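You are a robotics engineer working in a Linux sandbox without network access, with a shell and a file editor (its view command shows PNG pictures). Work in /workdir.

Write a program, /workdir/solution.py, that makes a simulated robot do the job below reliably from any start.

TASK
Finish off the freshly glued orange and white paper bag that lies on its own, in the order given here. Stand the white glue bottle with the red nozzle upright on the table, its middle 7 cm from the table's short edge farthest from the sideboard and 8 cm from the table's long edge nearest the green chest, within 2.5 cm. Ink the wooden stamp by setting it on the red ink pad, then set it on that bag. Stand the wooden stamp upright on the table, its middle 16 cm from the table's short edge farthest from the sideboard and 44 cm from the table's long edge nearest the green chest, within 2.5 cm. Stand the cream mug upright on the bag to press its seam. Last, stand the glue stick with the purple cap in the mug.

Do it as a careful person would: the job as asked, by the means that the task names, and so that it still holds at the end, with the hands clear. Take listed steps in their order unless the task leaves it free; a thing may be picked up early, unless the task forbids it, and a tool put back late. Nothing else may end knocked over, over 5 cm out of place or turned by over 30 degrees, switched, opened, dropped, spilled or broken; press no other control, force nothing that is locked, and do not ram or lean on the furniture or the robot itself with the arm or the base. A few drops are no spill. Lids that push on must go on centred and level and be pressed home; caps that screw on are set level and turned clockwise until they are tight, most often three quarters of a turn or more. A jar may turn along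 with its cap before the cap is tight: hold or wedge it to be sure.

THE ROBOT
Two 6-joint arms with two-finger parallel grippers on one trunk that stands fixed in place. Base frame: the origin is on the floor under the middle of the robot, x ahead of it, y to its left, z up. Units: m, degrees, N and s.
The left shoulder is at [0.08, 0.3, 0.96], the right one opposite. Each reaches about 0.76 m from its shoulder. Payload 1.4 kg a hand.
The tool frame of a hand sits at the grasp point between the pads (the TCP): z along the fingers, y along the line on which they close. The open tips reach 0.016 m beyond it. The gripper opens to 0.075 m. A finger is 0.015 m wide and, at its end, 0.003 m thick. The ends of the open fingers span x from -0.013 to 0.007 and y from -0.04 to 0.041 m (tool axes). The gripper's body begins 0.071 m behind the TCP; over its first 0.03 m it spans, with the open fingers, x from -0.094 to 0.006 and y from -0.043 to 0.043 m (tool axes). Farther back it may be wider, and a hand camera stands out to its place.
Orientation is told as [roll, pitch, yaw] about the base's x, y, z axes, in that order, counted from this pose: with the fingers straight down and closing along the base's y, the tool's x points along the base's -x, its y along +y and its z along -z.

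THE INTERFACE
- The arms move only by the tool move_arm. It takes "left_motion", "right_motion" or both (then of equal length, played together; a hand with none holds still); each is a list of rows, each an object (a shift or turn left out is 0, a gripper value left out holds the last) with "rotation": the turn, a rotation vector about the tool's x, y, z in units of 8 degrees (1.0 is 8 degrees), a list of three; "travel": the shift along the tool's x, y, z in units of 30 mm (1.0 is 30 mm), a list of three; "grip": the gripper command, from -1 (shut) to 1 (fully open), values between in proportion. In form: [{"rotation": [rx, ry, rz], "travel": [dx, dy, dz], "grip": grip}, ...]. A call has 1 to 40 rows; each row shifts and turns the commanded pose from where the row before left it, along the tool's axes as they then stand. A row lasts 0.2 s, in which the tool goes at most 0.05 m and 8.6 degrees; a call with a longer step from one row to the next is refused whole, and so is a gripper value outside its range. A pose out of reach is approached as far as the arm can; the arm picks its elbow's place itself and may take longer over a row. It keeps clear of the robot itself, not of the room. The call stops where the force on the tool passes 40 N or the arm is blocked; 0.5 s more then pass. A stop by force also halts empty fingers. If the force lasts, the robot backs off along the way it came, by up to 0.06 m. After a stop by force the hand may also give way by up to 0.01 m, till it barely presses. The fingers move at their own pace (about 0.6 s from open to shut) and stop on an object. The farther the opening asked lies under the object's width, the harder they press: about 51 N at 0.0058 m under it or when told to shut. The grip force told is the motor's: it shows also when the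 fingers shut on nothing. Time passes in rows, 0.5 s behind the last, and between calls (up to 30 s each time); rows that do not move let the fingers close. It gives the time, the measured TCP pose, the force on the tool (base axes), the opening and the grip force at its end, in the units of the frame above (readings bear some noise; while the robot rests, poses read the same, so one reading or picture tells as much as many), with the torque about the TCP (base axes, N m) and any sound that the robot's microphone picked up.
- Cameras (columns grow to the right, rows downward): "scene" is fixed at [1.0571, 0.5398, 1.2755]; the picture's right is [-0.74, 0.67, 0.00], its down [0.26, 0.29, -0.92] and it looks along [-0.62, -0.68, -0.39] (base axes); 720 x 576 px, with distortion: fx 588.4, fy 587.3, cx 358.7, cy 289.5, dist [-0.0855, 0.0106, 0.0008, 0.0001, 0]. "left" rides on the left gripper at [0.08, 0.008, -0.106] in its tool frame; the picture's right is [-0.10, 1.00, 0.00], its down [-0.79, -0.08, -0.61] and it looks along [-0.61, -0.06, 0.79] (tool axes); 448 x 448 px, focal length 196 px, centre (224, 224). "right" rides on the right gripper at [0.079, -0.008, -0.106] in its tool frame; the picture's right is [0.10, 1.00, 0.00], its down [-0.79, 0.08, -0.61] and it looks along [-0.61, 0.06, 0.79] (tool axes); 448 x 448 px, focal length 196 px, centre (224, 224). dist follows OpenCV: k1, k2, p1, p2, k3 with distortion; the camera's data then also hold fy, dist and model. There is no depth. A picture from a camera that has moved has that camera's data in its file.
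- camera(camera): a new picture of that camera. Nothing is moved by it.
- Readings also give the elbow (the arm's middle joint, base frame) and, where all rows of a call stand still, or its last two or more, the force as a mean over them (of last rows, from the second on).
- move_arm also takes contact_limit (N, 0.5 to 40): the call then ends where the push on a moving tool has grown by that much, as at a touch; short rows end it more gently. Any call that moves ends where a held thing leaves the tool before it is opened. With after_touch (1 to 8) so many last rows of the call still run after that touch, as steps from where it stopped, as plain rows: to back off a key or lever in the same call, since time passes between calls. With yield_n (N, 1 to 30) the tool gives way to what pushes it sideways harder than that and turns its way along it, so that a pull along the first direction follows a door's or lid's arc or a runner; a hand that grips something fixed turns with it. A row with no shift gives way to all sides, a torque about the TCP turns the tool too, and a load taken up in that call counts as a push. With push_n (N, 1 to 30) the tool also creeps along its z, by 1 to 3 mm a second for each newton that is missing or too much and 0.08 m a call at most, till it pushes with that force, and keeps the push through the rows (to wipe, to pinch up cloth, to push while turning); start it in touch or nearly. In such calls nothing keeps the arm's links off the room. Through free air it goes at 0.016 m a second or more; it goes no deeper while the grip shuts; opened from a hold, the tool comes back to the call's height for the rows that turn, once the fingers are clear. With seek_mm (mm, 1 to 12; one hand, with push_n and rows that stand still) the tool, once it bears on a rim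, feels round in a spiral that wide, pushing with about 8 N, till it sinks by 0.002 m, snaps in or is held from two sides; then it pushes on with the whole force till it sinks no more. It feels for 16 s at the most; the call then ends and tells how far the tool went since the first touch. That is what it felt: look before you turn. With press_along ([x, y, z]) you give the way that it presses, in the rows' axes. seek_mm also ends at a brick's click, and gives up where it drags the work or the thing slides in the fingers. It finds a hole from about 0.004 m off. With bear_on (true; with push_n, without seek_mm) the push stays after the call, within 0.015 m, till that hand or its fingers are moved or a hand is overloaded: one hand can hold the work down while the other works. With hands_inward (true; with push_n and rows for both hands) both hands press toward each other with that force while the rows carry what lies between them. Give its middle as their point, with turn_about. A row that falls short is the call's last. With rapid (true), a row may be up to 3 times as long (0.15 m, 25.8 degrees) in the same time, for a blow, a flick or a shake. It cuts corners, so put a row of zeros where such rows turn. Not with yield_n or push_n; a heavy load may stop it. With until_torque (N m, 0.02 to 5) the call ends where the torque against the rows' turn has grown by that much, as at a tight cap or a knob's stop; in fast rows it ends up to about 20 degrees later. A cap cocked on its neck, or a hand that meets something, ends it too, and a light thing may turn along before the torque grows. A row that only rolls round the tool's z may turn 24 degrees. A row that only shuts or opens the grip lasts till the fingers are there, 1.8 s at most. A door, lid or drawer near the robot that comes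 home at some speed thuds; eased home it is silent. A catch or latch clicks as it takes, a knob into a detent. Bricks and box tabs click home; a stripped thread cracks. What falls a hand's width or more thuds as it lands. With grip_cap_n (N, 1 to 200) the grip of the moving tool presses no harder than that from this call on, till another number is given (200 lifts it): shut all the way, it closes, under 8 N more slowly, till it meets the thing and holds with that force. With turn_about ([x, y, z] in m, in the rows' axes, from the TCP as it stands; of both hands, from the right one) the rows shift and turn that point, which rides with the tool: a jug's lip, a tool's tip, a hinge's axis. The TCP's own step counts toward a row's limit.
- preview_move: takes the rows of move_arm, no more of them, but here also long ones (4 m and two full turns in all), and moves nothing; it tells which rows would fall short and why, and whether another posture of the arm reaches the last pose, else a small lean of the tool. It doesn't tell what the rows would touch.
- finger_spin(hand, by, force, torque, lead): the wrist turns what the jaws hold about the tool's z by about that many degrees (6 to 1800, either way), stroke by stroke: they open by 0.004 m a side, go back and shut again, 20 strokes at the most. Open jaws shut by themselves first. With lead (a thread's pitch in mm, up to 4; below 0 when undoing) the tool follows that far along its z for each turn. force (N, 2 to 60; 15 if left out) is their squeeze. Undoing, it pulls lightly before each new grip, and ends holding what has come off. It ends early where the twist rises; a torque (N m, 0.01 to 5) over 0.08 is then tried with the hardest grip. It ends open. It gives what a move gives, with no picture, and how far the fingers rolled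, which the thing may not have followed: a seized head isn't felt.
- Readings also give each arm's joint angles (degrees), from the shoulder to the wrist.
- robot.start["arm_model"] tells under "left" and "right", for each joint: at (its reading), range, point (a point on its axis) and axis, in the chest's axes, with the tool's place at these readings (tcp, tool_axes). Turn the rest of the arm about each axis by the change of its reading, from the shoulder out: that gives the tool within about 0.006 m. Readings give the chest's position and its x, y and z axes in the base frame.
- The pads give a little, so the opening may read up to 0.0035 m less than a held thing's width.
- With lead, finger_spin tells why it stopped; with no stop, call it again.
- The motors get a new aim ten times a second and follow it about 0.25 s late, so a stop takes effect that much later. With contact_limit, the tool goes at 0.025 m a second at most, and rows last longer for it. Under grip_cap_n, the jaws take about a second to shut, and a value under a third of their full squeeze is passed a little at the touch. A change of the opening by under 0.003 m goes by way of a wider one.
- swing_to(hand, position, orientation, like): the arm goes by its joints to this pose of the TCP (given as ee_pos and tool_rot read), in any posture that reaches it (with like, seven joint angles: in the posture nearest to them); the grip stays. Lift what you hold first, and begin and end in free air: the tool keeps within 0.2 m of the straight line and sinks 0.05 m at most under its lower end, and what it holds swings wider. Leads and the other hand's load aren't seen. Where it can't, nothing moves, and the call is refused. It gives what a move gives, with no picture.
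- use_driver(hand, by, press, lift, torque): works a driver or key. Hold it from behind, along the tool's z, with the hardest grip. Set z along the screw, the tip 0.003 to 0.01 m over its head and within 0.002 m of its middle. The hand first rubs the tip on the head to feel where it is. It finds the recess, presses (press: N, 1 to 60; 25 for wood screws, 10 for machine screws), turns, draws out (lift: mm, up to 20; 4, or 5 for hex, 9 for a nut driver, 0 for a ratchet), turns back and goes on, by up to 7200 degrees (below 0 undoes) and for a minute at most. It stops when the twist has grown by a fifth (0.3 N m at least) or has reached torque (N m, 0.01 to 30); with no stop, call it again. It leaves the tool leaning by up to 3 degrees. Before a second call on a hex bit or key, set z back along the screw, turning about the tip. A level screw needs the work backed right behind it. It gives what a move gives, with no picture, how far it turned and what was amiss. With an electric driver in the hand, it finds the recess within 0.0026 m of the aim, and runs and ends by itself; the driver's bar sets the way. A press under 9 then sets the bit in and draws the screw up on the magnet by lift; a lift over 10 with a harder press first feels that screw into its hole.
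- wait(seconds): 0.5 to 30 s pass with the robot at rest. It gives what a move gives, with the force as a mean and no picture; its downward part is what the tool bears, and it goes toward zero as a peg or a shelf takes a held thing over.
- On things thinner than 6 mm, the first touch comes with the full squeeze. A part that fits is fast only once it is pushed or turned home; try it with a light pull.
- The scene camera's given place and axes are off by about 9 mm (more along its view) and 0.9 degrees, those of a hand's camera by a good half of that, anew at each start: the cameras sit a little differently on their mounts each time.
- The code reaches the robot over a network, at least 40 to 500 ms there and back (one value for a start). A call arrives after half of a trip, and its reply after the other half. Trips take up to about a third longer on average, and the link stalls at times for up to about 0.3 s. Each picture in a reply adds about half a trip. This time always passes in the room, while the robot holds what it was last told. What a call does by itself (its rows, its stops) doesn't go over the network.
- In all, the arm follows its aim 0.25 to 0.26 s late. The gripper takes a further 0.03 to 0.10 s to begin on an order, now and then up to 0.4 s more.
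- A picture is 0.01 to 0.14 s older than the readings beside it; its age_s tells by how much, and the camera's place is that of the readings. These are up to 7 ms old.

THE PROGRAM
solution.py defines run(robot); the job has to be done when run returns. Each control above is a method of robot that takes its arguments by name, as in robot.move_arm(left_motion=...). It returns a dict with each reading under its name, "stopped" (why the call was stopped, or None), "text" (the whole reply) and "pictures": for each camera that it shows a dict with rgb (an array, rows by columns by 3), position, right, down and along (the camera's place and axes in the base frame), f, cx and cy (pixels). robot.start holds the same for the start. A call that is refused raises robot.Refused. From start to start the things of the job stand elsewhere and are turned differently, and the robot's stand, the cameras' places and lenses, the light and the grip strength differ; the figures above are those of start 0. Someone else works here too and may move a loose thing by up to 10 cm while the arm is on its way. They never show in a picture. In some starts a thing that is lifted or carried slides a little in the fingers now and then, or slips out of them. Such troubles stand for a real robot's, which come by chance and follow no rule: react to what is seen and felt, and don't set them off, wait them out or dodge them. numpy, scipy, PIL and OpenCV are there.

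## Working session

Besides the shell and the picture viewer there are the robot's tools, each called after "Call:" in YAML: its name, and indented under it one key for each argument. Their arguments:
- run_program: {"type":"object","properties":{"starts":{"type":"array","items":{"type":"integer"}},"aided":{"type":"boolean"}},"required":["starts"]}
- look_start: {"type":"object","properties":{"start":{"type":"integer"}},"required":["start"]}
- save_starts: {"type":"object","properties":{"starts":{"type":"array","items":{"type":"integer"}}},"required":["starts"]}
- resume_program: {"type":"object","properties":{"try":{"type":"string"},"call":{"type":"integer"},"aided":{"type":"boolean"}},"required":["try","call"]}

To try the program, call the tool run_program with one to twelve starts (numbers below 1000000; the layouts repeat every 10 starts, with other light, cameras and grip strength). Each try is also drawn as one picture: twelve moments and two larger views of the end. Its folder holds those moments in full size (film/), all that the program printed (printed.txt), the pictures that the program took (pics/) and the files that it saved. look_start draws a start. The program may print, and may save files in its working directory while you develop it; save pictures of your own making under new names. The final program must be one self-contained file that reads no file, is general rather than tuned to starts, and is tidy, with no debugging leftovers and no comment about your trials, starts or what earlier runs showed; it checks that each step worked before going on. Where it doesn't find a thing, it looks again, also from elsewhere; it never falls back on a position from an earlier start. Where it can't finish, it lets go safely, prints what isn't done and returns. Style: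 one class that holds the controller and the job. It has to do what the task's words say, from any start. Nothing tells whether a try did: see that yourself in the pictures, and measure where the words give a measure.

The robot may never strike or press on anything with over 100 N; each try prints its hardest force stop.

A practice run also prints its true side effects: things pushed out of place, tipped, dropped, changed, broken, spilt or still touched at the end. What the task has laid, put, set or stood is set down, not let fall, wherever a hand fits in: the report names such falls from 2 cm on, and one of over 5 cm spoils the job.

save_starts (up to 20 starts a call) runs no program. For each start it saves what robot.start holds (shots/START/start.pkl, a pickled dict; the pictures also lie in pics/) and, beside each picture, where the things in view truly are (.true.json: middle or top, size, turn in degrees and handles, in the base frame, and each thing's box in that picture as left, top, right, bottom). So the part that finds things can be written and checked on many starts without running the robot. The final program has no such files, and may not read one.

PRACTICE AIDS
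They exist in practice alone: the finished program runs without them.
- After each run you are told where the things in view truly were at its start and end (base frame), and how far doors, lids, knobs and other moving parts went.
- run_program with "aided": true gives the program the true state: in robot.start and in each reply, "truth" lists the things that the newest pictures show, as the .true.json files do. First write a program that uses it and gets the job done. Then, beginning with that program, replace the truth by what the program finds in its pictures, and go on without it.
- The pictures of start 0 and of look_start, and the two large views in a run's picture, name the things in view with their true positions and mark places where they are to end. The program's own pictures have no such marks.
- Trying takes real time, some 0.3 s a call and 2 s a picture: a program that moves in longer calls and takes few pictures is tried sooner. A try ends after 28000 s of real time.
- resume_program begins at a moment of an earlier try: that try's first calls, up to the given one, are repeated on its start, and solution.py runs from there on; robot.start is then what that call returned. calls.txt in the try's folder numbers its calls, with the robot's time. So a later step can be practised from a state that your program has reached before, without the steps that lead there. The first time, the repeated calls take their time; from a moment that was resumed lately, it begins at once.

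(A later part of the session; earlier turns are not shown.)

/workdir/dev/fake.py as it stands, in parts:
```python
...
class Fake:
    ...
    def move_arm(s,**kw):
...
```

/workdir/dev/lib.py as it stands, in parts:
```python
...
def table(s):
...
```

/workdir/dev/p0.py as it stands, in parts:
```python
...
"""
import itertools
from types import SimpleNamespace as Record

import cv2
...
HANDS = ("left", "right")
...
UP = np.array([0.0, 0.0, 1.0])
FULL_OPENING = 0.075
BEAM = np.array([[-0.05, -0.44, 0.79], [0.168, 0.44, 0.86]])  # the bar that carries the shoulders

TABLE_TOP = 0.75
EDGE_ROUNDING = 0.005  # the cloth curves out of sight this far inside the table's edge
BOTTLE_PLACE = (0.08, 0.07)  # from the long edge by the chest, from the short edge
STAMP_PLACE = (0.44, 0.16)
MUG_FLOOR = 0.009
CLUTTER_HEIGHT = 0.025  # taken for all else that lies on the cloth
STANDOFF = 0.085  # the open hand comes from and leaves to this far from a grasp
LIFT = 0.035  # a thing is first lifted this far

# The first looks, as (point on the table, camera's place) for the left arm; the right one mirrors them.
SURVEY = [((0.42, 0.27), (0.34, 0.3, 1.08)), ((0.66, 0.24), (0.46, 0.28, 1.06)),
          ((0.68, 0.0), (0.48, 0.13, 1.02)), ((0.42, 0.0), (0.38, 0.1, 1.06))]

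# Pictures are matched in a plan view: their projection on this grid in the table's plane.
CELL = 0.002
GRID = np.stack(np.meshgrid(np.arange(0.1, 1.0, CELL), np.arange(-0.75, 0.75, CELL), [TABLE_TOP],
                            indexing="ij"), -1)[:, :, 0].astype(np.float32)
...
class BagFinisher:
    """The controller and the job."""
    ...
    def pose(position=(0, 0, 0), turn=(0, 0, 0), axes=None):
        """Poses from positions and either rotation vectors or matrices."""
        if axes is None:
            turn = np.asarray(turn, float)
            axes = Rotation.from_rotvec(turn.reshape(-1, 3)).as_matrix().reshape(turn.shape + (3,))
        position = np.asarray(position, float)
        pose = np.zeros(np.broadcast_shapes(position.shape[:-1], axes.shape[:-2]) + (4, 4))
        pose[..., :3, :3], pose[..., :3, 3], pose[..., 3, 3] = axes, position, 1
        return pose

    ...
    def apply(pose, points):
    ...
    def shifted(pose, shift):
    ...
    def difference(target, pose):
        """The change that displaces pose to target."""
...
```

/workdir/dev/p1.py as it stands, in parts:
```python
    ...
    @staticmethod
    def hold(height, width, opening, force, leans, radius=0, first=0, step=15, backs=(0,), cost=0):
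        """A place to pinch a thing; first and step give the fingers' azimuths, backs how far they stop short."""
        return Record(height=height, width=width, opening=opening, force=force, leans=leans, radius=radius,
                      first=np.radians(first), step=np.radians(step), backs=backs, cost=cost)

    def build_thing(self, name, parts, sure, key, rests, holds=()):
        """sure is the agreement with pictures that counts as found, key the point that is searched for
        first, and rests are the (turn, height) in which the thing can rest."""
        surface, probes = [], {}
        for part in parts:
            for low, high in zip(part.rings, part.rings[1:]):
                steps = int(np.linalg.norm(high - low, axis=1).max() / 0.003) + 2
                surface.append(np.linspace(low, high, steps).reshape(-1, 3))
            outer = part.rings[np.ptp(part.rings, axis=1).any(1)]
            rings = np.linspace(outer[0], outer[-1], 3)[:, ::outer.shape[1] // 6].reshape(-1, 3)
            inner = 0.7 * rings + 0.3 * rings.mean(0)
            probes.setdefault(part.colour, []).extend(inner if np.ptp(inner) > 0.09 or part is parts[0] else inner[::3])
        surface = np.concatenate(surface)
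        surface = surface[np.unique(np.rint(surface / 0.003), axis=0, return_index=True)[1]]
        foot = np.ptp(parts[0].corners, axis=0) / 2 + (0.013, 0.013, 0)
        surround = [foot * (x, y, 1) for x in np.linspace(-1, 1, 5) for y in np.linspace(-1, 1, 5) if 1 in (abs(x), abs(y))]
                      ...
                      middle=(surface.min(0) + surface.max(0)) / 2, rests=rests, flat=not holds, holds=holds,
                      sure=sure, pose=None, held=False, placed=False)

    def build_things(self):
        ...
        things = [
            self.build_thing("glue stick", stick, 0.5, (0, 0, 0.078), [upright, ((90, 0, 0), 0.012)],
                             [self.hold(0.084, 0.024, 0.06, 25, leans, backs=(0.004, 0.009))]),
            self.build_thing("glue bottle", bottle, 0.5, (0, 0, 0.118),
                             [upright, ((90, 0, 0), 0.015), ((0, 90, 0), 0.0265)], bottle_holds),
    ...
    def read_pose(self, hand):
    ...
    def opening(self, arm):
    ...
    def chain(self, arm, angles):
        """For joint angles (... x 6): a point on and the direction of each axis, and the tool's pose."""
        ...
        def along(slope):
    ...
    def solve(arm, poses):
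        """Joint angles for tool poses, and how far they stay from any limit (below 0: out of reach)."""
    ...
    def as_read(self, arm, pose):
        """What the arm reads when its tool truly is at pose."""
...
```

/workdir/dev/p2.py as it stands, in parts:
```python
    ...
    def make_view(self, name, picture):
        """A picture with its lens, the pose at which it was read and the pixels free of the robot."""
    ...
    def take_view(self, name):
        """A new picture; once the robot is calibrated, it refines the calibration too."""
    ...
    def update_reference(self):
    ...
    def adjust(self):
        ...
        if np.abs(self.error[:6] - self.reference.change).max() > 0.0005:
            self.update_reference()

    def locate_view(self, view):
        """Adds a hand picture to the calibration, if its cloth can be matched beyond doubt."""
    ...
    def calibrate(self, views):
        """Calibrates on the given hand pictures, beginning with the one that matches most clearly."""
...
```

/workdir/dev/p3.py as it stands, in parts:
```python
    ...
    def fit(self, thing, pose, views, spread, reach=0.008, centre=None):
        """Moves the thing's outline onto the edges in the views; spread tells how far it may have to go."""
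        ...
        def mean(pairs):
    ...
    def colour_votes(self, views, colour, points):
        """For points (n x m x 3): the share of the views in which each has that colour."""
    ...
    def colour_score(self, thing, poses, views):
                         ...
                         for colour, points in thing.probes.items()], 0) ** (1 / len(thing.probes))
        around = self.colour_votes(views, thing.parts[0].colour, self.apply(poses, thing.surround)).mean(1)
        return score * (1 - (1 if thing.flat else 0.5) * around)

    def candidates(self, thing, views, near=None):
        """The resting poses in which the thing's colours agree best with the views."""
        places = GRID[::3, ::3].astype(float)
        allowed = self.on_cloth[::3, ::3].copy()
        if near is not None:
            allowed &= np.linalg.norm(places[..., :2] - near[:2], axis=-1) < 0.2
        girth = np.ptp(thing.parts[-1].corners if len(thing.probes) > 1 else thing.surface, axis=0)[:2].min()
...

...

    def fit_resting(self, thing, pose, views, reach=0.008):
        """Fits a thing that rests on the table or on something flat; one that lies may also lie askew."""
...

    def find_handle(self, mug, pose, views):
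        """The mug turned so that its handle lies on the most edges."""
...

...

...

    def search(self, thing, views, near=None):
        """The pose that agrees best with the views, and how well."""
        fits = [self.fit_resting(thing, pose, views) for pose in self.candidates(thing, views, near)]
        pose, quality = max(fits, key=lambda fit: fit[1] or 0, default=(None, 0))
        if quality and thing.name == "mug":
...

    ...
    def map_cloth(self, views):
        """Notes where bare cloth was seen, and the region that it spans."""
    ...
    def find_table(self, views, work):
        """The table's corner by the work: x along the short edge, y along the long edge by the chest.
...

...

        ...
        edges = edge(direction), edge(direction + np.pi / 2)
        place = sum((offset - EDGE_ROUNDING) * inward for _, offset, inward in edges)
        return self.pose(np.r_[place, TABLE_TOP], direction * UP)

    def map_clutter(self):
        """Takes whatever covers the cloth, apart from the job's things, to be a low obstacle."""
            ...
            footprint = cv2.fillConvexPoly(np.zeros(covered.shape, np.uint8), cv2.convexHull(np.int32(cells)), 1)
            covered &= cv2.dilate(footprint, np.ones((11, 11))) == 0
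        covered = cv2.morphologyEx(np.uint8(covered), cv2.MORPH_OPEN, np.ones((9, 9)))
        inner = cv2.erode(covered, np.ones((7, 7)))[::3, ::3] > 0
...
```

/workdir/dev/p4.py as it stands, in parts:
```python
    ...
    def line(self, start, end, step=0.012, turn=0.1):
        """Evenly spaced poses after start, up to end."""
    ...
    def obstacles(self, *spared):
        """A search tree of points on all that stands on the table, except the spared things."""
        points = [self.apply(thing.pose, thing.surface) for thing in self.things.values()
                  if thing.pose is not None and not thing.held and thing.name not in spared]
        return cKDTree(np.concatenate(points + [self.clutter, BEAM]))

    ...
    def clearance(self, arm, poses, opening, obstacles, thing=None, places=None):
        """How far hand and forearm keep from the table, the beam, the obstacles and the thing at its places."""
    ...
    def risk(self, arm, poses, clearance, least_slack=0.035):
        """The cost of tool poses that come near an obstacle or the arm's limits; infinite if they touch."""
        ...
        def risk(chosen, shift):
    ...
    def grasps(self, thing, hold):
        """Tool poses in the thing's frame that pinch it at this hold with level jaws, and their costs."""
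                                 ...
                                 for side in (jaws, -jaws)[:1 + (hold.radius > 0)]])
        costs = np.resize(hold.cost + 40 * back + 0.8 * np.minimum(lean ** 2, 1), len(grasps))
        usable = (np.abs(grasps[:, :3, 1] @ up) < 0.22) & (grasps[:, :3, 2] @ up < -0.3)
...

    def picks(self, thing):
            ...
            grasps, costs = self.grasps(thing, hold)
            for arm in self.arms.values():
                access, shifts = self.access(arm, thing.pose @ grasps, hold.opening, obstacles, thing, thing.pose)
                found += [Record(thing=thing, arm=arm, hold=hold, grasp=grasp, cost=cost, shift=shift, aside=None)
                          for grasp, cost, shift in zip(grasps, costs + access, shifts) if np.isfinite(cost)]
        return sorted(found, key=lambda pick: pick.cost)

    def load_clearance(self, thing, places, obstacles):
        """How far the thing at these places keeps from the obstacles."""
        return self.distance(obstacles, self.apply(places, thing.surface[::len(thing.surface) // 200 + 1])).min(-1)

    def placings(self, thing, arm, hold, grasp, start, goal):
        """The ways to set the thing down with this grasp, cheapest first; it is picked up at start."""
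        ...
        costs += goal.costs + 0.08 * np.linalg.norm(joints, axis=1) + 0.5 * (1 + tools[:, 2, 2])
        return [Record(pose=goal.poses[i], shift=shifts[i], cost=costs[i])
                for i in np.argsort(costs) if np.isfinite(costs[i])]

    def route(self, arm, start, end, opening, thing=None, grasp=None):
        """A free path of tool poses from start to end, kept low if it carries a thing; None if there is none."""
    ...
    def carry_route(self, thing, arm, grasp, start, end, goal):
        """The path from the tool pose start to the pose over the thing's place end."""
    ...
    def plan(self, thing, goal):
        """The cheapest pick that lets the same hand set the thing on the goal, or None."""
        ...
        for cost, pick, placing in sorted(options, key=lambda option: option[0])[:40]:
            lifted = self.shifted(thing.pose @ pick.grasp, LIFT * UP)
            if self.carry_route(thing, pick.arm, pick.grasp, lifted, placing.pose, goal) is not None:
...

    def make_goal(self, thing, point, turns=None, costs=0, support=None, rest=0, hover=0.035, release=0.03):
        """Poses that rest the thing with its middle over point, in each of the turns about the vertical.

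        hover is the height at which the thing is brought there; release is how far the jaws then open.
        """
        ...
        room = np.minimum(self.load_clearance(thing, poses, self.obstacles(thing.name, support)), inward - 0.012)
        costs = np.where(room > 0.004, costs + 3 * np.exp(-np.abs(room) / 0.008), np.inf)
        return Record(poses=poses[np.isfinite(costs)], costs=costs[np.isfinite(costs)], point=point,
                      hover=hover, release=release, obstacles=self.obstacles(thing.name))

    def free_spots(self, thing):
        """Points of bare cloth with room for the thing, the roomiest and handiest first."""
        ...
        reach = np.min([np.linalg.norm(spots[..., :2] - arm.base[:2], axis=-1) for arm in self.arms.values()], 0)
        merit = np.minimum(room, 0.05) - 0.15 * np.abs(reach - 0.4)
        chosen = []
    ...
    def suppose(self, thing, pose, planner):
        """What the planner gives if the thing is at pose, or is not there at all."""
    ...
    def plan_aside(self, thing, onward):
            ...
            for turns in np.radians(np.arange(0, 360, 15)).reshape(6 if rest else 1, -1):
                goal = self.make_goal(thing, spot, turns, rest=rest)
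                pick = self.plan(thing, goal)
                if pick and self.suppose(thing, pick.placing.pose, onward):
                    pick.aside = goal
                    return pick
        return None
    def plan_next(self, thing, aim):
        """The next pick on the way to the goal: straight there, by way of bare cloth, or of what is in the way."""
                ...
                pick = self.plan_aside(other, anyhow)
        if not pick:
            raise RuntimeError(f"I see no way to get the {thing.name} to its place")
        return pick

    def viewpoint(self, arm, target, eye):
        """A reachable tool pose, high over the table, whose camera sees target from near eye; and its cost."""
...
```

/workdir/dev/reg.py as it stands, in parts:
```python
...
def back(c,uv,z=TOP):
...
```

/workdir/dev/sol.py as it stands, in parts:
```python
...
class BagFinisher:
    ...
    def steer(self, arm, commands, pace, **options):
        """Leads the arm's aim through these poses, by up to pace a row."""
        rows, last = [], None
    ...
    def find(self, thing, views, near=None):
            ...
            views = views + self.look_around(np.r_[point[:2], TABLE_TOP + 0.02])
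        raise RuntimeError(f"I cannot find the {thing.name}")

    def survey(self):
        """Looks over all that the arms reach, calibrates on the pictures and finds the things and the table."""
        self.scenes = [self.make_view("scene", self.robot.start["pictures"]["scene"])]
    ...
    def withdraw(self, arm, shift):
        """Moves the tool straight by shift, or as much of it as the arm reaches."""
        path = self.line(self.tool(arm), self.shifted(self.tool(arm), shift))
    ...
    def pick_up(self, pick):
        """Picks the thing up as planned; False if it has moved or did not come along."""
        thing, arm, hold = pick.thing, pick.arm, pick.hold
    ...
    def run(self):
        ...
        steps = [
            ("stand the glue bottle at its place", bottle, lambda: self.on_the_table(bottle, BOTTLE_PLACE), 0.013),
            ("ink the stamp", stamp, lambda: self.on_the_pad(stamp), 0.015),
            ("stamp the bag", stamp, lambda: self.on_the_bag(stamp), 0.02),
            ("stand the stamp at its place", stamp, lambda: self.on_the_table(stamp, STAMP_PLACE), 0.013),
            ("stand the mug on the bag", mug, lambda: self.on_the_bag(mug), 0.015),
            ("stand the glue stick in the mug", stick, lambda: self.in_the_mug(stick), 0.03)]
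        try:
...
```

```bash
cd /workdir/dev; mkdir -p old1; cp p?.py old1/; cat > p5.py <<'E'

    # ------------------------------------------------------------------ moving

    def send(self, arm, rows, **options):
        """Plays the rows; False if they were stopped or the load is gone."""
        loaded = arm.load
        for first in range(0, len(rows), 40):
            self.reading.update(self.robot.move_arm(**{arm.hand + "_motion": rows[first:first + 40]}, **options))
            stopped = self.reading["stopped"]
            if stopped:
                arm.command = self.read_pose(arm.hand)
            if loaded:
                self.feel_load(arm, afresh=stopped)
            if stopped or arm.load is not loaded:
                return False
        return True

    def feel_load(self, arm, afresh=False):
        """Keeps the load's pose with the hand, and notes it as missing once the fingers have shut on nothing."""
        if afresh:
            self.reading.update(self.robot.wait(seconds=0.5))
        thing = arm.load
        thing.pose = self.tool(arm) @ np.linalg.inv(arm.grasp)
        if self.opening(arm) < max(0.0012, arm.hold.width - 0.02):
            thing.held, thing.missing, arm.load = False, True, None

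    @staticmethod
    def row(arm, command):
        step, arm.command = np.linalg.inv(arm.command) @ command, command
        return {"travel": (step[:3, 3] / 0.03).tolist(),
                "rotation": (Rotation.from_matrix(step[:3, :3]).as_rotvec(degrees=True) / 8).tolist()}

    def steer(self, arm, commands, pace):
        """Leads the arm's aim through these poses, by up to pace a row."""
        rows, last = [], None
        legs = [self.line(start, end, pace / 3, 0.04) for start, end in zip([arm.command, *commands], commands)]
        for command in np.concatenate(legs):
            change = self.difference(command, arm.command)
            if np.linalg.norm(change[:3]) > pace or np.linalg.norm(change[3:]) > 0.13:
                rows.append(self.row(arm, last))
            last = command
        return self.send(arm, rows + [self.row(arm, last)])

    def joint_state(self, arm):
        """The joints' angles as read, how far their aim leads them, and how far friction holds them back."""
        read = self.read_pose(arm.hand)
        angles, aims = self.solve(arm, np.array([read, arm.command]))[0]
        return angles, aims - angles, self.friction(arm, read)

    @staticmethod
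    def friction(arm, pose):
        return FRICTION + STRETCH_FRICTION * np.linalg.norm(pose[:2, 3] - arm.base[:2])

    def follow(self, arm, path, pace):
        """Moves the true tool along the path, with each joint's aim ahead by what friction and the load take."""
        angles, lead, friction = self.joint_state(arm)
        droop = lead - np.clip(lead, -friction, friction) if arm.load else 0
        aims = []
        for pose in path:
            step = self.solve(arm, self.as_read(arm, pose))[0] - angles
            short = np.sign(step) * self.friction(arm, pose) + droop - lead
            lead = lead + short * (1 - np.exp(-np.abs(step) / np.where(short * step > 0, 0.004, 0.15)))
            angles = angles + step
            aims.append(np.clip(angles + lead, arm.limits[:, 0] + 0.005, arm.limits[:, 1] - 0.005))
        return self.steer(arm, self.chain(arm, np.array(aims))[2], pace)

    def move_to(self, arm, pose, tolerance, pace=0.015):
        """Moves the tool straight to pose and corrects what the soft joints leave; False if it is held up."""
        before = np.inf
        for _ in range(5):
            error = self.difference(pose, self.tool(arm))
            distance = np.linalg.norm(error[:3])
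            if distance < tolerance and np.linalg.norm(error[3:]) < 12 * tolerance:
                break
            if distance > max(0.85 * before, 0.009) or not self.follow(arm, self.line(self.tool(arm), pose), pace):
                return False
            before = distance
        return True

    def withdraw(self, arm, shift):
        """Moves the tool straight by shift, or as much of it as the arm reaches."""
        path = self.line(self.tool(arm), self.shifted(self.tool(arm), shift))
        reachable = np.cumprod(self.solve(arm, path)[1] > 0.01) > 0
        if reachable.any():
            self.move_to(arm, path[reachable][-1], 0.009, 0.02)

    def set_jaws(self, arm, opening, **options):
        self.send(arm, [{"grip": float(np.clip(2 * opening / FULL_OPENING - 1, -1, 1))}, {}], **options)

    def travel(self, arm, pose):
        """Takes the empty hand to pose by a free path, rising first if there is none."""
        for _ in range(2):
            path = self.route(arm, self.tool(arm), pose, self.opening(arm))
            if path is not None and self.follow(arm, path, 0.04):
                # A row that falls short shifts the robot's aim untold; a free arm cannot be far from its aim.
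                angles, lead, friction = self.joint_state(arm)
                lead = np.where(np.abs(lead) > 3 * friction, np.sign(lead) * friction, lead)
                arm.command = self.chain(arm, angles + lead)[2]
                return True
            self.withdraw(arm, 0.05 * UP - 0.02 * self.tool(arm)[:3, 2])
        return False

    def park(self, *arms):
        for arm in arms:
            side = np.sign(arm.base[1])
            pose = self.pose((0.26, 0.5 * side, 1.02), (0, 0, 0.7 * side)) @ self.pose(turn=(0, np.pi - 0.3, 0))
            if np.linalg.norm(self.tool(arm)[:3, 3] - pose[:3, 3]) > 0.04:
                self.travel(arm, pose)

    def other(self, arm):
        return self.arms[HANDS[1 - HANDS.index(arm.hand)]]

    # ------------------------------------------------------------------ looking

    def look_at(self, target, eye, arms):
        """A list with a picture of target from near eye, by the hand that gets there best; empty if none does."""
        options = [(*self.viewpoint(arm, np.array(target), np.array(eye)), arm) for arm in arms]
        pose, cost, arm = min(options, key=lambda option: option[1])
        if np.isinf(cost):
            return []
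        self.park(self.other(arm))
        return [self.take_view(arm.hand)] if self.travel(arm, pose) else []

    def look_around(self, point, arms=None):
        """Like look_at, for a point on the table and from some new side."""
        target = np.r_[point[:2], TABLE_TOP + 0.02]
        offset = self.random.normal(size=3) * (0.04, 0.07, 0) + (-0.06 - 0.5 * max(point[0] - 0.5, 0), 0, 0.29)
        return self.look_at(target, target + offset, arms or self.arms.values())

    def observe(self, arm):
        return [self.take_view(arm.hand), self.take_view("scene")]

    def find(self, thing, views=()):
        """Finds the thing in the views, or else by looking again: where it was, at the best guess, then anywhere."""
        last = None if thing.pose is None else self.apply(thing.pose, thing.middle)[0]
        point, looks = last, []
        for attempt in range(9):
            if attempt or not views:
                looks = looks[-1:] + self.look_around(point)
                views = looks + [self.take_view("scene")]
            near = last if attempt < 4 else None
            pose, quality = self.search(thing, views, near)
            if quality > thing.sure * (1 - 0.025 * attempt):
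                thing.pose, thing.missing = pose, False
                return
            if pose is not None and attempt % 2 == 0:
                point = self.apply(pose, thing.middle)[0]
            elif near is not None:
                point = near
            else:
                point = self.random.choice(GRID[self.on_cloth & (np.linalg.norm(GRID[..., :2], axis=-1) < 0.75)])
        raise RuntimeError(f"I cannot find the {thing.name}")

    def find_missing(self):
        for thing in self.things.values():
            if thing.missing:
                self.find(thing)

    def survey(self):
        """Looks over all that the arms reach, calibrates on the pictures and finds the things and the table."""
        self.scenes = [self.make_view("scene", self.robot.start["pictures"]["scene"])]
        views = [self.make_view(hand, self.robot.start["pictures"][hand]) for hand in HANDS]
        for _ in range(3):
            for arm in self.uncalibrated():
                side = np.array([1, np.sign(arm.base[1]), 1])
                for target, eye in SURVEY:
                    views += self.look_at(side * (*target, TABLE_TOP), side * eye, [arm])
            self.park(*self.arms.values())
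            scene = self.take_view("scene")
            self.calibrate(views)
            if not self.uncalibrated():
                break
        else:
            raise RuntimeError("I cannot match the cameras' pictures")
        views.append(scene)
        self.map_cloth(views)
        for thing in self.things.values():
            self.find(thing, views)
        bag = self.things["bag"].pose[:3, 3]
        for _ in range(5):
            self.table = self.find_table(views, bag)
            if self.table is not None:
                return self.map_clutter()
            views += self.look_around(bag + self.random.normal(size=3) * 0.12)
        raise RuntimeError("I cannot find the table's edges")

    def uncalibrated(self):
        return [arm for arm in self.arms.values() if sum(view.arm is arm for view in self.matched) < 2]

    def track(self, thing, views):
        """Updates a resting thing, or notes it as missing; False if the views do not show where it was."""
        pose, quality = self.fit_resting(thing, thing.pose, views)
        if quality is None:
            return False
        if quality < 1.1 * thing.sure:
            elsewhere, better = self.search(thing, views, self.apply(thing.pose, thing.middle)[0])
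            if better > max(1.25 * quality, thing.sure):
                pose, quality = elsewhere, better
        thing.missing = quality < 0.7 * thing.sure
        if not thing.missing:
            thing.pose = pose
        return True

    def review(self, views):
        for thing in self.things.values():
            if not thing.held:
                self.track(thing, views)

    def inspect(self):
        """Takes the hands out of the way and makes sure of where everything is."""
        self.park(*self.arms.values())
        views = [self.take_view("scene")]
        for thing in self.things.values():
            if not self.track(thing, views) and not thing.flat:
                thing.missing = True
        self.find_missing()

    def check_load(self, arm, views):
        """Measures how the thing sits between the fingers, in which it may have swung or slid."""
        thing, tool = arm.load, views[0].origin
        best, quality = None, 0
        for count, (swing, slide) in enumerate(LOAD_GUESSES):
            if count < 4 or quality < thing.sure:
                start = self.shifted(tool, -slide * UP) @ self.pose(turn=(0, swing, 0)) @ np.linalg.inv(arm.grasp)
                pose, agreement = self.fit(thing, start, views, [0.006] * 3 + [0.1] * 3, 0.012)
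                if (agreement or 0) > 1.05 * quality:
                    best, quality = pose, agreement
        if quality > 0.7 * thing.sure:
            arm.grasp = np.linalg.inv(best) @ tool
        self.feel_load(arm, afresh=quality < thing.sure)

    # ------------------------------------------------------------------ picking and placing

    def still_fits(self, pick, planned):
        """Whether the thing is still about where the pick was planned for, and the way to it is still free."""
        thing, arm = pick.thing, pick.arm
        target = thing.pose @ pick.grasp
        change, path = self.difference(target, planned), self.line(self.tool(arm), target)
        gaps = self.clearance(arm, path, pick.hold.opening, self.obstacles(thing.name), thing, thing.pose)
        return (not thing.missing and np.linalg.norm(change[:3]) < 0.012 and np.linalg.norm(change[3:]) < 0.2
                and np.isfinite(self.risk(arm, path, gaps + 0.003, 0.005)).all())

    def approach(self, pick):
        """Brings the open fingers round the thing, looking on the way; False if that fails."""
        thing, arm = pick.thing, pick.arm
        planned = thing.pose @ pick.grasp
        self.park(self.other(arm))
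        self.set_jaws(arm, pick.hold.opening)
        if not self.travel(arm, self.shifted(planned, pick.shift)):
            return False
        self.review(self.observe(arm))
        for share, tolerance in ((0.4, 0.005), (0, 0.003)):
            target = self.shifted(thing.pose @ pick.grasp, share * pick.shift)
            if not (self.still_fits(pick, planned) and self.move_to(arm, target, tolerance)):
                break
            self.track(thing, [self.take_view(arm.hand)] if share else self.observe(arm))
        else:
            if self.still_fits(pick, planned) and self.move_to(arm, thing.pose @ pick.grasp, 0.003):
                return True
        gone = (planned[:3, 3] + pick.shift - self.tool(arm)[:3, 3]) @ pick.shift / STANDOFF ** 2
        self.withdraw(arm, max(gone, 0) * pick.shift)
        return False

    def pick_up(self, pick):
        """Picks the thing up as planned; False if it has moved or did not come along."""
        thing, arm, hold = pick.thing, pick.arm, pick.hold
        if not self.approach(pick):
            return False
        self.set_jaws(arm, 0, grip_cap_n=hold.force)
        arm.load, arm.hold, arm.grasp, thing.held = thing, hold, np.linalg.inv(thing.pose) @ self.tool(arm), True
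        self.feel_load(arm)
        if not arm.load:
            self.set_jaws(arm, hold.opening)
            self.withdraw(arm, pick.shift)
            return False
        self.withdraw(arm, LIFT * UP)
        if arm.load:
            self.check_load(arm, self.observe(arm))
        if not arm.load:
            self.clear_hand(arm)
        return arm.load is not None

    def clear_hand(self, arm):
        """Takes the hand up and away from a thing that has slipped out of it."""
        self.withdraw(arm, 0.06 * UP - 0.04 * self.tool(arm)[:3, 2])
        self.set_jaws(arm, FULL_OPENING)

    def line_up(self, arm, aim, placing, height):
        """Holds the load at height over its place and looks; False if the placing no longer fits."""
        grasp, point = arm.grasp, aim().point
        if not self.move_to(arm, self.shifted(placing.pose @ grasp, height * UP), 0.005):
            return False
        views = self.observe(arm)
        self.check_load(arm, views)
        self.review(views)
        goal = aim()
        placing.pose = self.shifted(placing.pose, goal.point - point)
        return (arm.load and len(goal.poses) and np.linalg.norm(goal.point - point) < 0.012
                and np.linalg.norm(self.difference(arm.grasp, grasp)[3:]) < 0.15)

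    def carry(self, arm, aim):
        """Brings the load to just over the goal that aim() gives; the placing, or None if it cannot."""
        thing = arm.load
        for _ in range(5):
            goal, start = aim(), self.tool(arm)
            paths = ((placing, self.carry_route(thing, arm, arm.grasp, start, placing.pose, goal))
                     for placing in self.placings(thing, arm, arm.hold, arm.grasp, thing.pose, goal)[:8])
            placing, path = next((pair for pair in paths if pair[1] is not None), (None, None))
            if path is None:
                return None
            if self.follow(arm, path, 0.025) and all(self.line_up(arm, aim, placing, height) for height in goal.looks):
                return placing
            if arm.load:
                self.withdraw(arm, max(goal.hover + placing.pose[2, 3] - thing.pose[2, 3], 0) * UP)
            if not arm.load:
                break
        return None

    def set_down(self, arm, placing):
        """Lowers the load until it bears on its place, lets go and takes the hand away; False if it is lost."""
        thing = arm.load
        self.move_to(arm, self.shifted(placing.pose @ arm.grasp, 0.005 * UP), 0.003, 0.01)
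        for aimed in thing.pose[2, 3] - 0.006 * np.arange(6):
            height = thing.pose[2, 3]
            if not arm.load or height - aimed > 0.005 + 1.5 * max(height - placing.pose[2, 3], 0):
                break
            self.follow(arm, [self.shifted(self.tool(arm), -0.006 * UP)], 0.005)
        if not arm.load:
            return False
        thing.held, arm.load = False, None
        thing.pose = self.shifted(placing.pose, (thing.pose - placing.pose)[:3, 3] * (1, 1, 0))
        self.set_jaws(arm, arm.hold.width + placing.release)
        self.withdraw(arm, placing.shift)
        return True

    def put_aside(self, arm):
        """Sets a load that cannot go to its goal on free cloth, or else straight down; False if it is lost."""
        thing = arm.load
        for rest, spot in itertools.product(range(len(thing.rests)), self.free_spots(thing)):
            placing = self.carry(arm, partial(self.make_goal, thing, spot, rest=rest))
            if placing or not arm.load:
                return bool(placing) and self.set_down(arm, placing)
        return self.put_straight_down(arm)

    def put_straight_down(self, arm):
        thing = arm.load
        below = self.shifted(thing.pose, (TABLE_TOP - self.apply(thing.pose, thing.surface)[:, 2].min()) * UP)
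        return self.set_down(arm, Record(pose=below, shift=STANDOFF * UP, release=0.03))

    def deliver(self, arm, aim):
        """Empties the hand and looks at the result; True if the load was set on the goal that aim() gives."""
        placing = self.carry(arm, aim)
        delivered = bool(placing) and self.set_down(arm, placing)
        if not delivered and not (arm.load and self.put_aside(arm)):
            self.clear_hand(arm)
        self.review(self.observe(arm))
        return delivered

    # ------------------------------------------------------------------ the job

    def on_the_table(self, thing, place):
        return self.make_goal(thing, self.apply(self.table, np.array([*place, 0]))[0])

    def on_the_pad(self, stamp):
        pad = self.things["ink pad"].pose
        askew = np.radians(np.arange(-50, 51, 10))
        turns = np.arctan2(pad[1, 0], pad[0, 0]) + np.r_[askew, askew + np.pi]
        return self.make_goal(stamp, pad[:3, 3], turns, 2.5 * np.r_[askew, askew] ** 2, "ink pad")

    def on_the_bag(self, thing):
        return self.make_goal(thing, self.things["bag"].pose[:3, 3], support="bag")

    def in_the_mug(self, stick):
        floor = self.things["mug"].pose[:3, 3] + MUG_FLOOR * UP
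        return self.make_goal(stick, floor, support="mug", looks=(0.11, 0.025), release=0.014)

    def list_steps(self):
        """The job's steps in their order; tolerance is how far from its goal the thing may be left."""
        def step(text, name, tolerance, aim, *details):
            thing = self.things[name]
            return Record(text=text, thing=thing, tolerance=tolerance, aim=partial(aim, thing, *details),
                          done=False, tries=0)

        return [step("stand the glue bottle at its place", "glue bottle", 0.011, self.on_the_table, BOTTLE_PLACE),
                step("ink the stamp", "stamp", 0.013, self.on_the_pad),
                step("stamp the bag", "stamp", 0.018, self.on_the_bag),
                step("stand the stamp at its place", "stamp", 0.011, self.on_the_table, STAMP_PLACE),
                step("stand the mug on the bag", "mug", 0.012, self.on_the_bag),
                step("stand the glue stick in the mug", "glue stick", 0.025, self.in_the_mug)]

    @staticmethod
    def holds(step, margin=0):
        """Whether the step's thing stands upright at its goal."""
        pose = step.thing.pose
        return pose[2, 2] > 0.965 and np.linalg.norm(pose[:2, 3] - step.aim().point[:2]) < step.tolerance + margin

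    def attempt(self, step):
        """One pick and place toward the step; True if it is then seen to have set the thing on its goal."""
        pick, delivered = self.plan_next(step.thing, step.aim), False
        if not pick:
            step.thing.missing = True  # a fresh look at it may show a way
        elif not self.pick_up(pick):
            self.failed_grasps.append(pick.tool)
        else:
            delivered = self.deliver(pick.arm, pick.aside or step.aim) and not pick.aside
        self.find_missing()
        return delivered and self.holds(step)

    def revise(self, steps):
        """Takes up again each step whose result is still needed but no longer holds."""
        bottle, inking, stamping, stamp, mug, stick = steps
        for step in (bottle, stamp, mug, stick) + (inking,) * (not stamping.done):
            step.done = step.done and self.holds(step, 0.006)
        stick.done = stick.done and mug.done
        for step in (bottle, stamp, mug, stick):
            step.thing.placed = step.done

    def work(self, steps):
        """Attempts the first open step until a last look finds them all done."""
        while step := next((step for step in steps if not step.done), None):
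            step.tries += 1
            if step.tries > MOST_TRIES:
                raise RuntimeError(f"I cannot get the {step.thing.name} to its place")
            step.done = self.attempt(step)
            if all(step.done for step in steps):
                self.inspect()
            self.revise(steps)

    def leave(self):
        """Sets down whatever is still held and takes both hands out of the way."""
        for arm in self.arms.values():
            if arm.load:
                self.put_straight_down(arm)
        self.park(*self.arms.values())

    def run(self):
        steps = self.list_steps()
        try:
            self.survey()
            self.work(steps)
        except (RuntimeError, ValueError, cv2.error, self.robot.Refused) as trouble:
            print(f"Giving up: {trouble}.")
            print(f"Not done: {'; '.join(step.text for step in steps if not step.done) or 'the last check'}.")
            for arm in self.arms.values():
                arm.command = self.read_pose(arm.hand)
        self.leave()


def run(robot):
    BagFinisher(robot).run()
E
python - <<'E'
import re
def sub(f,a,b,n=1):
    s=open(f).read(); assert s.count(a)>=1,(f,a); open(f,'w').write(s.replace(a,b) if n==0 else s.replace(a,b,n))
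sub('p0.py','import itertools\n','import itertools\nfrom functools import partial\n')
sub('p0.py','EDGE_ROUNDING = 0.005','EDGE_ROUNDING = 0.008')
sub('p0.py','''the shoulders
''','''the shoulders
PAD_MIDDLE = -0.003  # the tool's x at the middle of the tapering finger pads
FRICTION = np.radians([0.2, 0.25, 0.4, 0.3, 0.3, 0.3])  # how far each joint stays behind its aim
STRETCH_FRICTION = np.radians([0, 1.1, 0, 0, 0, 0])  # and how much more for each metre of reach
''')
sub('p0.py','''lifted this far
''','''lifted this far
MOST_TRIES = 12  # at one step

# How a held thing may have moved in the fingers, as (swing about their closing line, slide downward).
LOAD_GUESSES = [(0, 0), (0.25, 0), (-0.25, 0), (0, 0.012), (0.55, 0), (-0.55, 0), (0.25, 0.015), (-0.25, 0.015),
                (0, 0.025), (0.9, 0), (-0.9, 0), (1.3, 0), (-1.3, 0)]
''')
sub('p0.py','''stands on the table
''','''stands on the table
        self.failed_grasps = []  # tool poses at which a pick went wrong
''')
sub('p1.py','held=False, placed=False','held=False, missing=False, placed=False')
sub('p1.py','[self.hold(0.084, 0.024, 0.06, 25, leans, backs=(0.004, 0.009))]','''[self.hold(0.084, 0.024, 0.06, 25, leans, backs=(0.002, 0.007)),
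                              self.hold(0.084, 0.024, 0.038, 25, leans, backs=(0.007,), cost=1)]''')
sub('p1.py','''def hold(height, width, opening, force, leans, radius=0, first=0, step=15, backs=(0,), cost=0):''','''def hold(height, width, opening, force, leans, radius=0, first=0, step=15, backs=(0,), cost=0):''')
# p2: calibrate may be repeated
sub('p2.py','''        self.update_reference()
        clarity = []
''','''        self.update_reference()
        views, clarity = [view for view in views if all(view is not old for old in self.matched)], []
''')
# p3
sub('p3.py','''    def candidates(self, thing, views, near=None):
        """The resting poses in which the thing's colours agree best with the views."""
        places = GRID[::3, ::3].astype(float)
''','''    def ground(self, points):
        """The height of the table, or of the pad or the bag, under these points."""
        heights = np.full(points.shape[:-1], TABLE_TOP)
        for thing in self.things.values():
            if thing.flat and thing.pose is not None:
                local = self.apply(np.linalg.inv(thing.pose), points)
                heights[(np.abs(local[..., :2]) < thing.surface.max(0)[:2]).all(-1)] = thing.pose[2, 3]
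        return heights

    def candidates(self, thing, views, near=None):
        """The resting poses in which the thing's colours agree best with the views."""
        places = GRID[::3, ::3].astype(float)
        if not thing.flat:
            places[..., 2] = self.ground(places)
''')
sub('p3.py','near[:2], axis=-1) < 0.2','near[:2], axis=-1) < (0.11 if thing.flat else 0.2)')
sub('p3.py','''    def fit_resting(''','''    def guesses(self, thing):
        """Where a thing that was seen before may well be: under its last place, and the stick also in the mug."""
        if thing.pose is None or thing.flat:
            return [] if thing.pose is None else [thing.pose]
        points = self.apply(thing.pose, thing.surface)
        poses = [self.shifted(thing.pose, (self.ground(points) - points[:, 2]).max() * UP)]
        mug = self.things["mug"].pose
        if thing.name == "glue stick" and np.linalg.norm((mug - thing.pose)[:2, 3]) < 0.15:
            floor = mug @ self.pose(MUG_FLOOR * UP)
            leaning = self.pose((-0.024, 0, 0.006), (0, 0.5, 0))
            poses += [floor, *(floor @ self.pose(turn=np.radians(np.arange(0, 360, 45))[:, None] * UP) @ leaning)]
        return poses

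    def fit_resting(''')
sub('p3.py','''        fits = [self.fit_resting(thing, pose, views) for pose in self.candidates(thing, views, near)]
''','''        starts = self.candidates(thing, views, near) + self.guesses(thing)
        fits = [self.fit_resting(thing, pose, views) for pose in starts]
        if thing.flat:
            fits = [fit for fit in fits if self.surrounded(thing, fit[0][None], views) < 0.4]
        elif thing.pose is not None and len(views) > 1:  # it may have come to rest on top of other things
            loose = [self.fit(thing, pose, views, [0.01] * 3 + [0.15] * 3, 0.012) for pose in starts]
            fits += [(pose, 0.9 * quality) for pose, quality in loose if quality and self.may_rest(thing, pose)]
''')
sub('p3.py','''    def find_handle(''','''    def may_rest(self, thing, pose):
        return -0.004 < self.apply(pose, thing.surface)[:, 2].min() - TABLE_TOP < CLUTTER_HEIGHT

    def find_handle(''')
sub('p3.py','''        around = self.colour_votes(views, thing.parts[0].colour, self.apply(poses, thing.surround)).mean(1)
        return score * (1 - (1 if thing.flat else 0.5) * around)
''','''        return score * (1 - (1 if thing.flat else 0.5) * self.surrounded(thing, poses, views))

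    def surrounded(self, thing, poses, views):
        """How much of the thing's own colour lies all round it in each pose."""
        return self.colour_votes(views, thing.parts[0].colour, self.apply(poses, thing.surround)).mean(1)
''')
sub('p3.py','''            covered &= cv2.dilate(footprint, np.ones((11, 11))) == 0
''','''            beneath = cv2.dilate(footprint, np.ones((11, 11))) > 0
            covered &= ~beneath
            if not thing.flat:
                self.cloth |= footprint > 0
''')
sub('p3.py','''        place = sum(''','''        self.edge_scores = [score for score, _, _ in edges]
        place = sum(''')
# p4
sub('p4.py','''        costs = np.resize(hold.cost''','''        grasps = grasps @ self.pose((-PAD_MIDDLE, 0, 0))
        costs = np.resize(hold.cost''')
sub('p4.py','''            for arm in self.arms.values():
                access, shifts = self.access(arm, thing.pose @ grasps, hold.opening, obstacles, thing, thing.pose)
                found += [Record(thing=thing, arm=arm, hold=hold, grasp=grasp, cost=cost, shift=shift, aside=None)
                          for grasp, cost, shift in zip(grasps, costs + access, shifts) if np.isfinite(cost)]
''','''            tools = thing.pose @ grasps
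            for failed in self.failed_grasps:
                costs = costs + 0.5 * np.exp(-(((tools - failed) / (0.3, 0.3, 0.3, 0.02)) ** 2).sum((1, 2)))
            for arm in self.arms.values():
                access, shifts = self.access(arm, tools, hold.opening, obstacles, thing, thing.pose)
                found += [Record(thing=thing, arm=arm, hold=hold, grasp=grasps[i], tool=tools[i], shift=shifts[i],
                                 cost=costs[i] + access[i], aside=None) for i in np.flatnonzero(np.isfinite(access))]
''')
sub('p4.py','''        return self.distance(obstacles, self.apply(places, thing.surface[::len(thing.surface) // 200 + 1])).min(-1)''',
'''        points = thing.surface[::len(thing.surface) // 300 + 1]
        return self.distance(obstacles, self.apply(places, points)).min(-1) - 0.003''')
sub('p4.py','Record(pose=goal.poses[i], shift=shifts[i], cost=costs[i])','Record(pose=goal.poses[i], shift=shifts[i], cost=costs[i], release=goal.release)')
sub('p4.py','lifted = self.shifted(thing.pose @ pick.grasp, LIFT * UP)','lifted = self.shifted(pick.tool, LIFT * UP)')
sub('p4.py','rest=0, hover=0.035, release=0.03):','rest=0, looks=(0.02,), release=0.03):')
sub('p4.py','hover is the height at which the thing is brought there; release is how far the jaws then open.','''looks are the heights at which the thing is held for a look, release is how far the jaws open at the end.
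        There are no poses while the support is missing.''')
sub('p4.py','''        costs = np.where(room > 0.004, costs + 3 * np.exp(-np.abs(room) / 0.008), np.inf)
        return Record(poses=poses[np.isfinite(costs)], costs=costs[np.isfinite(costs)], point=point,
                      hover=hover, release=release, obstacles=self.obstacles(thing.name))
''','''        usable = (room > 0.001) & (support is None or not self.things[support].missing)
        return Record(poses=poses[usable], costs=(costs + 2 * np.exp(-np.abs(room) / 0.008))[usable], point=point,
                      looks=looks, hover=max(LIFT, *looks), release=release, obstacles=self.obstacles(thing.name))
''')
sub('p4.py','''merit = np.minimum(room, 0.05) - 0.15 * np.abs(reach - 0.4)''','''away = np.linalg.norm(spots - self.things["bag"].pose[:3, 3], axis=-1)
        room[away > 0.36] = 0  # farther from the work stand tall things
        merit = np.minimum(room, 0.05) - 0.15 * np.abs(reach - 0.4) - 0.05 * away''')
sub('p4.py','''                goal = self.make_goal(thing, spot, turns, rest=rest)
                pick = self.plan(thing, goal)
                if pick and self.suppose(thing, pick.placing.pose, onward):
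                    pick.aside = goal
''','''                aim = partial(self.make_goal, thing, spot, turns, rest=rest)
                pick = self.plan(thing, aim())
                if pick and self.suppose(thing, pick.placing.pose, onward):
                    pick.aside = aim
''')
sub('p4.py','''        if not pick:
            raise RuntimeError(f"I see no way to get the {thing.name} to its place")
''','')
E
./build.sh; cd ..; export OMP_NUM_THREADS=1 OPENBLAS_NUM_THREADS=1; cat dev/t3.py
```

```text
from off import *
import multiprocessing as mp
cv2.setNumThreads(1)
def job(s):
    B,V=pickle.load(open(f'/tmp/cal{s}.pkl','rb')); B.things=B.build_things(); T=layout_truth(s); views=V+B.scenes[-1:]
    B.map_cloth(views); out=f'{s}: '; t=time.time(); D=[]
    for n,th in B.things.items():
        F=[B.fit_resting(th,p,views) for p in B.candidates(th,views)]; th.pose,q=B.search(th,views)
        tp=true_pose(T,n); d=B.difference(th.pose,tp); D.append(d[:3])
        wrong=max([f[1] or 0 for f in F if np.linalg.norm(B.apply(f[0],th.middle)-B.apply(tp,th.middle))>.03 or abs(abs(f[0][2,2])-abs(tp[2,2]))>.3],default=0)
        ang=np.degrees(d[5]); 
        if n not in('mug','glue bottle'): ang=(ang+90)%180-90
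        if n=='glue bottle': ang=np.degrees(np.arccos(th.pose[:3,2]@tp[:3,2]))+100*(abs(th.pose[2,1])<.8)
        out+=f'{n[-5:]} {q:.2f}/{wrong:.2f} {(d[:3]*1000).round().astype(int)} {ang*(n!="glue stick"):.0f} | '
    sc=0; tb=B.find_table(views,B.things['bag'].pose[:3,3]); o,R=table(s); B.table=tb; B.map_clutter()
    g=[(B.apply(tb,np.array([*p,0]))[0]-(o+R@[*p,0]))[:2]*1000 for p in(BOTTLE_PLACE,STAMP_PLACE)]
    out+=f'table {g[0].round()} {g[1].round()} {sc:.0f} t{time.time()-t:.0f}'
    for v in V+B.scenes: v.colours={}
    pickle.dump((B,V),open(f'/tmp/found{s}.pkl','wb'))
    return out
if __name__=='__main__':
    with mp.Pool(2) as p:
        for o in p.imap(job,RUNS): print(o)
```

```bash
cd /workdir; export OMP_NUM_THREADS=1 OPENBLAS_NUM_THREADS=1; sed -i 's/B.things=B.build_things(); T=layout_truth/B.things=B.build_things(); B.failed_grasps=[]; T=layout_truth/; s/{sc:.0f} t{/{np.round(B.edge_scores)} t{/' dev/t3.py; python - <<'E'
s=open('/workdir/dev/t3.py').read()
s=s.replace("""        out+=f'{n[-5:]} {q:.2f}/{wrong:.2f} {(d[:3]*1000).round().astype(int)} {ang*(n!="glue stick"):.0f} | '""","""        out+=f'{n[-5:]} {q:.2f}/{wrong:.2f} '+(f's{B.surrounded(th,th.pose[None],views)[0]:.2f} ' if th.flat else '')+('BAD ' if np.linalg.norm(d[:3])>.02 else '')""")
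open('/workdir/dev/t3.py','w').write(s)
E
timeout 280 python dev/t3.py; timeout 290 python dev/t7.py
```

```text
0: stick 0.59/0.00 ottle 0.80/0.00 stamp 0.83/0.52 mug 0.89/0.23 k pad 0.97/0.68 s0.04 bag 0.98/0.53 s0.03 table [-5. -7.] [-5. -7.] [485. 368.] t19
1: stick 0.80/0.00 ottle 0.86/0.23 stamp 0.73/0.61 mug 0.83/0.28 k pad 0.78/0.68 s0.04 bag 0.98/0.61 s0.01 table [ 5. -7.] [ 4. -7.] [339. 556.] t17
2: stick 0.63/0.00 ottle 0.81/0.14 stamp 0.72/0.42 mug 0.90/0.49 k pad 0.92/0.46 s0.01 bag 1.00/0.67 s0.12 table [-9.  2.] [-9.  2.] [572. 133.] t19
3: stick 0.82/0.20 ottle 0.75/0.30 stamp 0.73/0.30 mug 0.87/0.82 k pad 0.92/0.61 s0.01 bag 0.98/0.61 s0.02 table [11. -1.] [11. -1.] [425. 298.] t19
4: stick 0.77/0.17 ottle 0.80/0.23 stamp 0.71/0.38 mug 0.88/0.86 k pad 0.95/0.51 s0.01 bag 1.00/0.67 s0.02 table [-4. -9.] [ -2. -15.] [410. 552.] t21
5: stick 0.66/0.00 ottle 0.87/0.16 stamp 0.81/0.43 mug 0.91/0.48 k pad 0.91/0.47 s0.03 bag 0.99/0.61 s0.03 table [ 8. -5.] [ 8. -5.] [456. 288.] t19
8: stick 0.77/0.42 ottle 0.66/0.27 stamp 0.72/0.34 mug 0.86/0.32 k pad 0.85/0.30 s0.02 bag 0.98/0.53 s0.03 table [-3. -3.] [-5.  5.] [411. 231.] t20
9: stick 0.72/0.12 ottle 0.68/0.19 stamp 0.61/0.50 mug 0.80/0.31 k pad 0.91/0.00 s0.02 bag 0.95/0.49 s0.03 table [-6. -3.] [-6. -3.] [490. 233.] t20
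11: stick 0.84/0.00 ottle 0.83/0.24 stamp 0.63/0.31 mug 0.94/0.37 k pad 0.86/0.00 s0.02 bag 0.98/0.46 s0.02 table [  6. -10.] [  6. -10.] [287. 439.] t17
16: stick 0.74/0.00 ottle 0.78/0.14 stamp 0.74/0.41 mug 0.94/0.27 k pad 0.93/0.59 s0.01 bag 0.97/0.71 s0.03 table [-3.  0.] [-3.  0.] [359. 332.] t19
== 0
 stamp l c3.8 h63 lean56@0 j6=14 sl0.11 > lean56@-61 j6=-23 sl0.08 t0
 mug r c3.5 h80 lean48@21 j6=-13 sl0.09 > lean48@90 j6=-51 sl0.70 t2
 stick r c2.1 h85 lean16@24 j6=-20 sl0.35 > lean16@75 j6=-36 sl0.48 t10
== 1
== 2
 ottle l c2.9 h64 lean30@2 j6=-105 sl0.17 > lean60@-45 j6=12 sl0.58 t1
 stick r c2.0 h91 lean0@50 j6=-81 sl0.55 > lean0@0 j6=-80 sl0.43 t15
== 3
 stick r c2.0 h91 lean0@96 j6=89 sl0.45 > lean0@0 j6=89 sl0.51 t13
== 4
 stamp r c3.7 h63 lean56@-1 j6=19 sl0.05 > lean56@59 j6=-31 sl0.23 t0
 mug r c3.4 h80 lean48@-24 j6=14 sl0.11 > lean48@60 j6=-32 sl0.73 t2
 stick r c2.0 h85 lean16@-18 j6=20 sl0.45 > lean16@15 j6=16 sl0.55 t11
== 5
 stamp r c3.5 h63 lean56@60 j6=-11 sl0.55 > lean56@-15 j6=24 sl0.18 t3
 stick r c2.1 h85 lean16@-9 j6=18 sl0.38 > lean16@30 j6=16 sl0.47 t11multiprocessing.pool.RemoteTraceback: 
"""
Traceback (most recent call last):
  File "/workdir/dev/t7.py", line 17, in job
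    if p.cost>2.6 or p.aside or time.time()-t>9: out+=f'\n {m.name[-5:]} {p.arm.hand[0]} c{p.cost:.1f} h{p.grasp[2,3]*1000:.0f} '+desc(B,p.arm,m.pose@p.grasp)+' > '+desc(B,p.arm,p.placing.pose@p.grasp)+f' t{time.time()-t:.0f}'+(f' ASIDE {p.aside.point*100}' if p.aside else '')
                                                                                                                                                                                                                                              ^^^^^^^^^^^^^
AttributeError: 'functools.partial' object has no attribute 'point'
"""

The above exception was the direct cause of the following exception:

Traceback (most recent call last):
  File "/workdir/dev/t7.py", line 23, in <module>
    for o in p.imap(job,[int(a) for a in sys.argv[1:]] or RUNS): print(o,flush=True)
             ~~~~~~^^^^^^^^^^^^^^^^^^^^^^^^^^^^^^^^^^^^^^^^^^^^
AttributeError: 'functools.partial' object has no attribute 'point'
```

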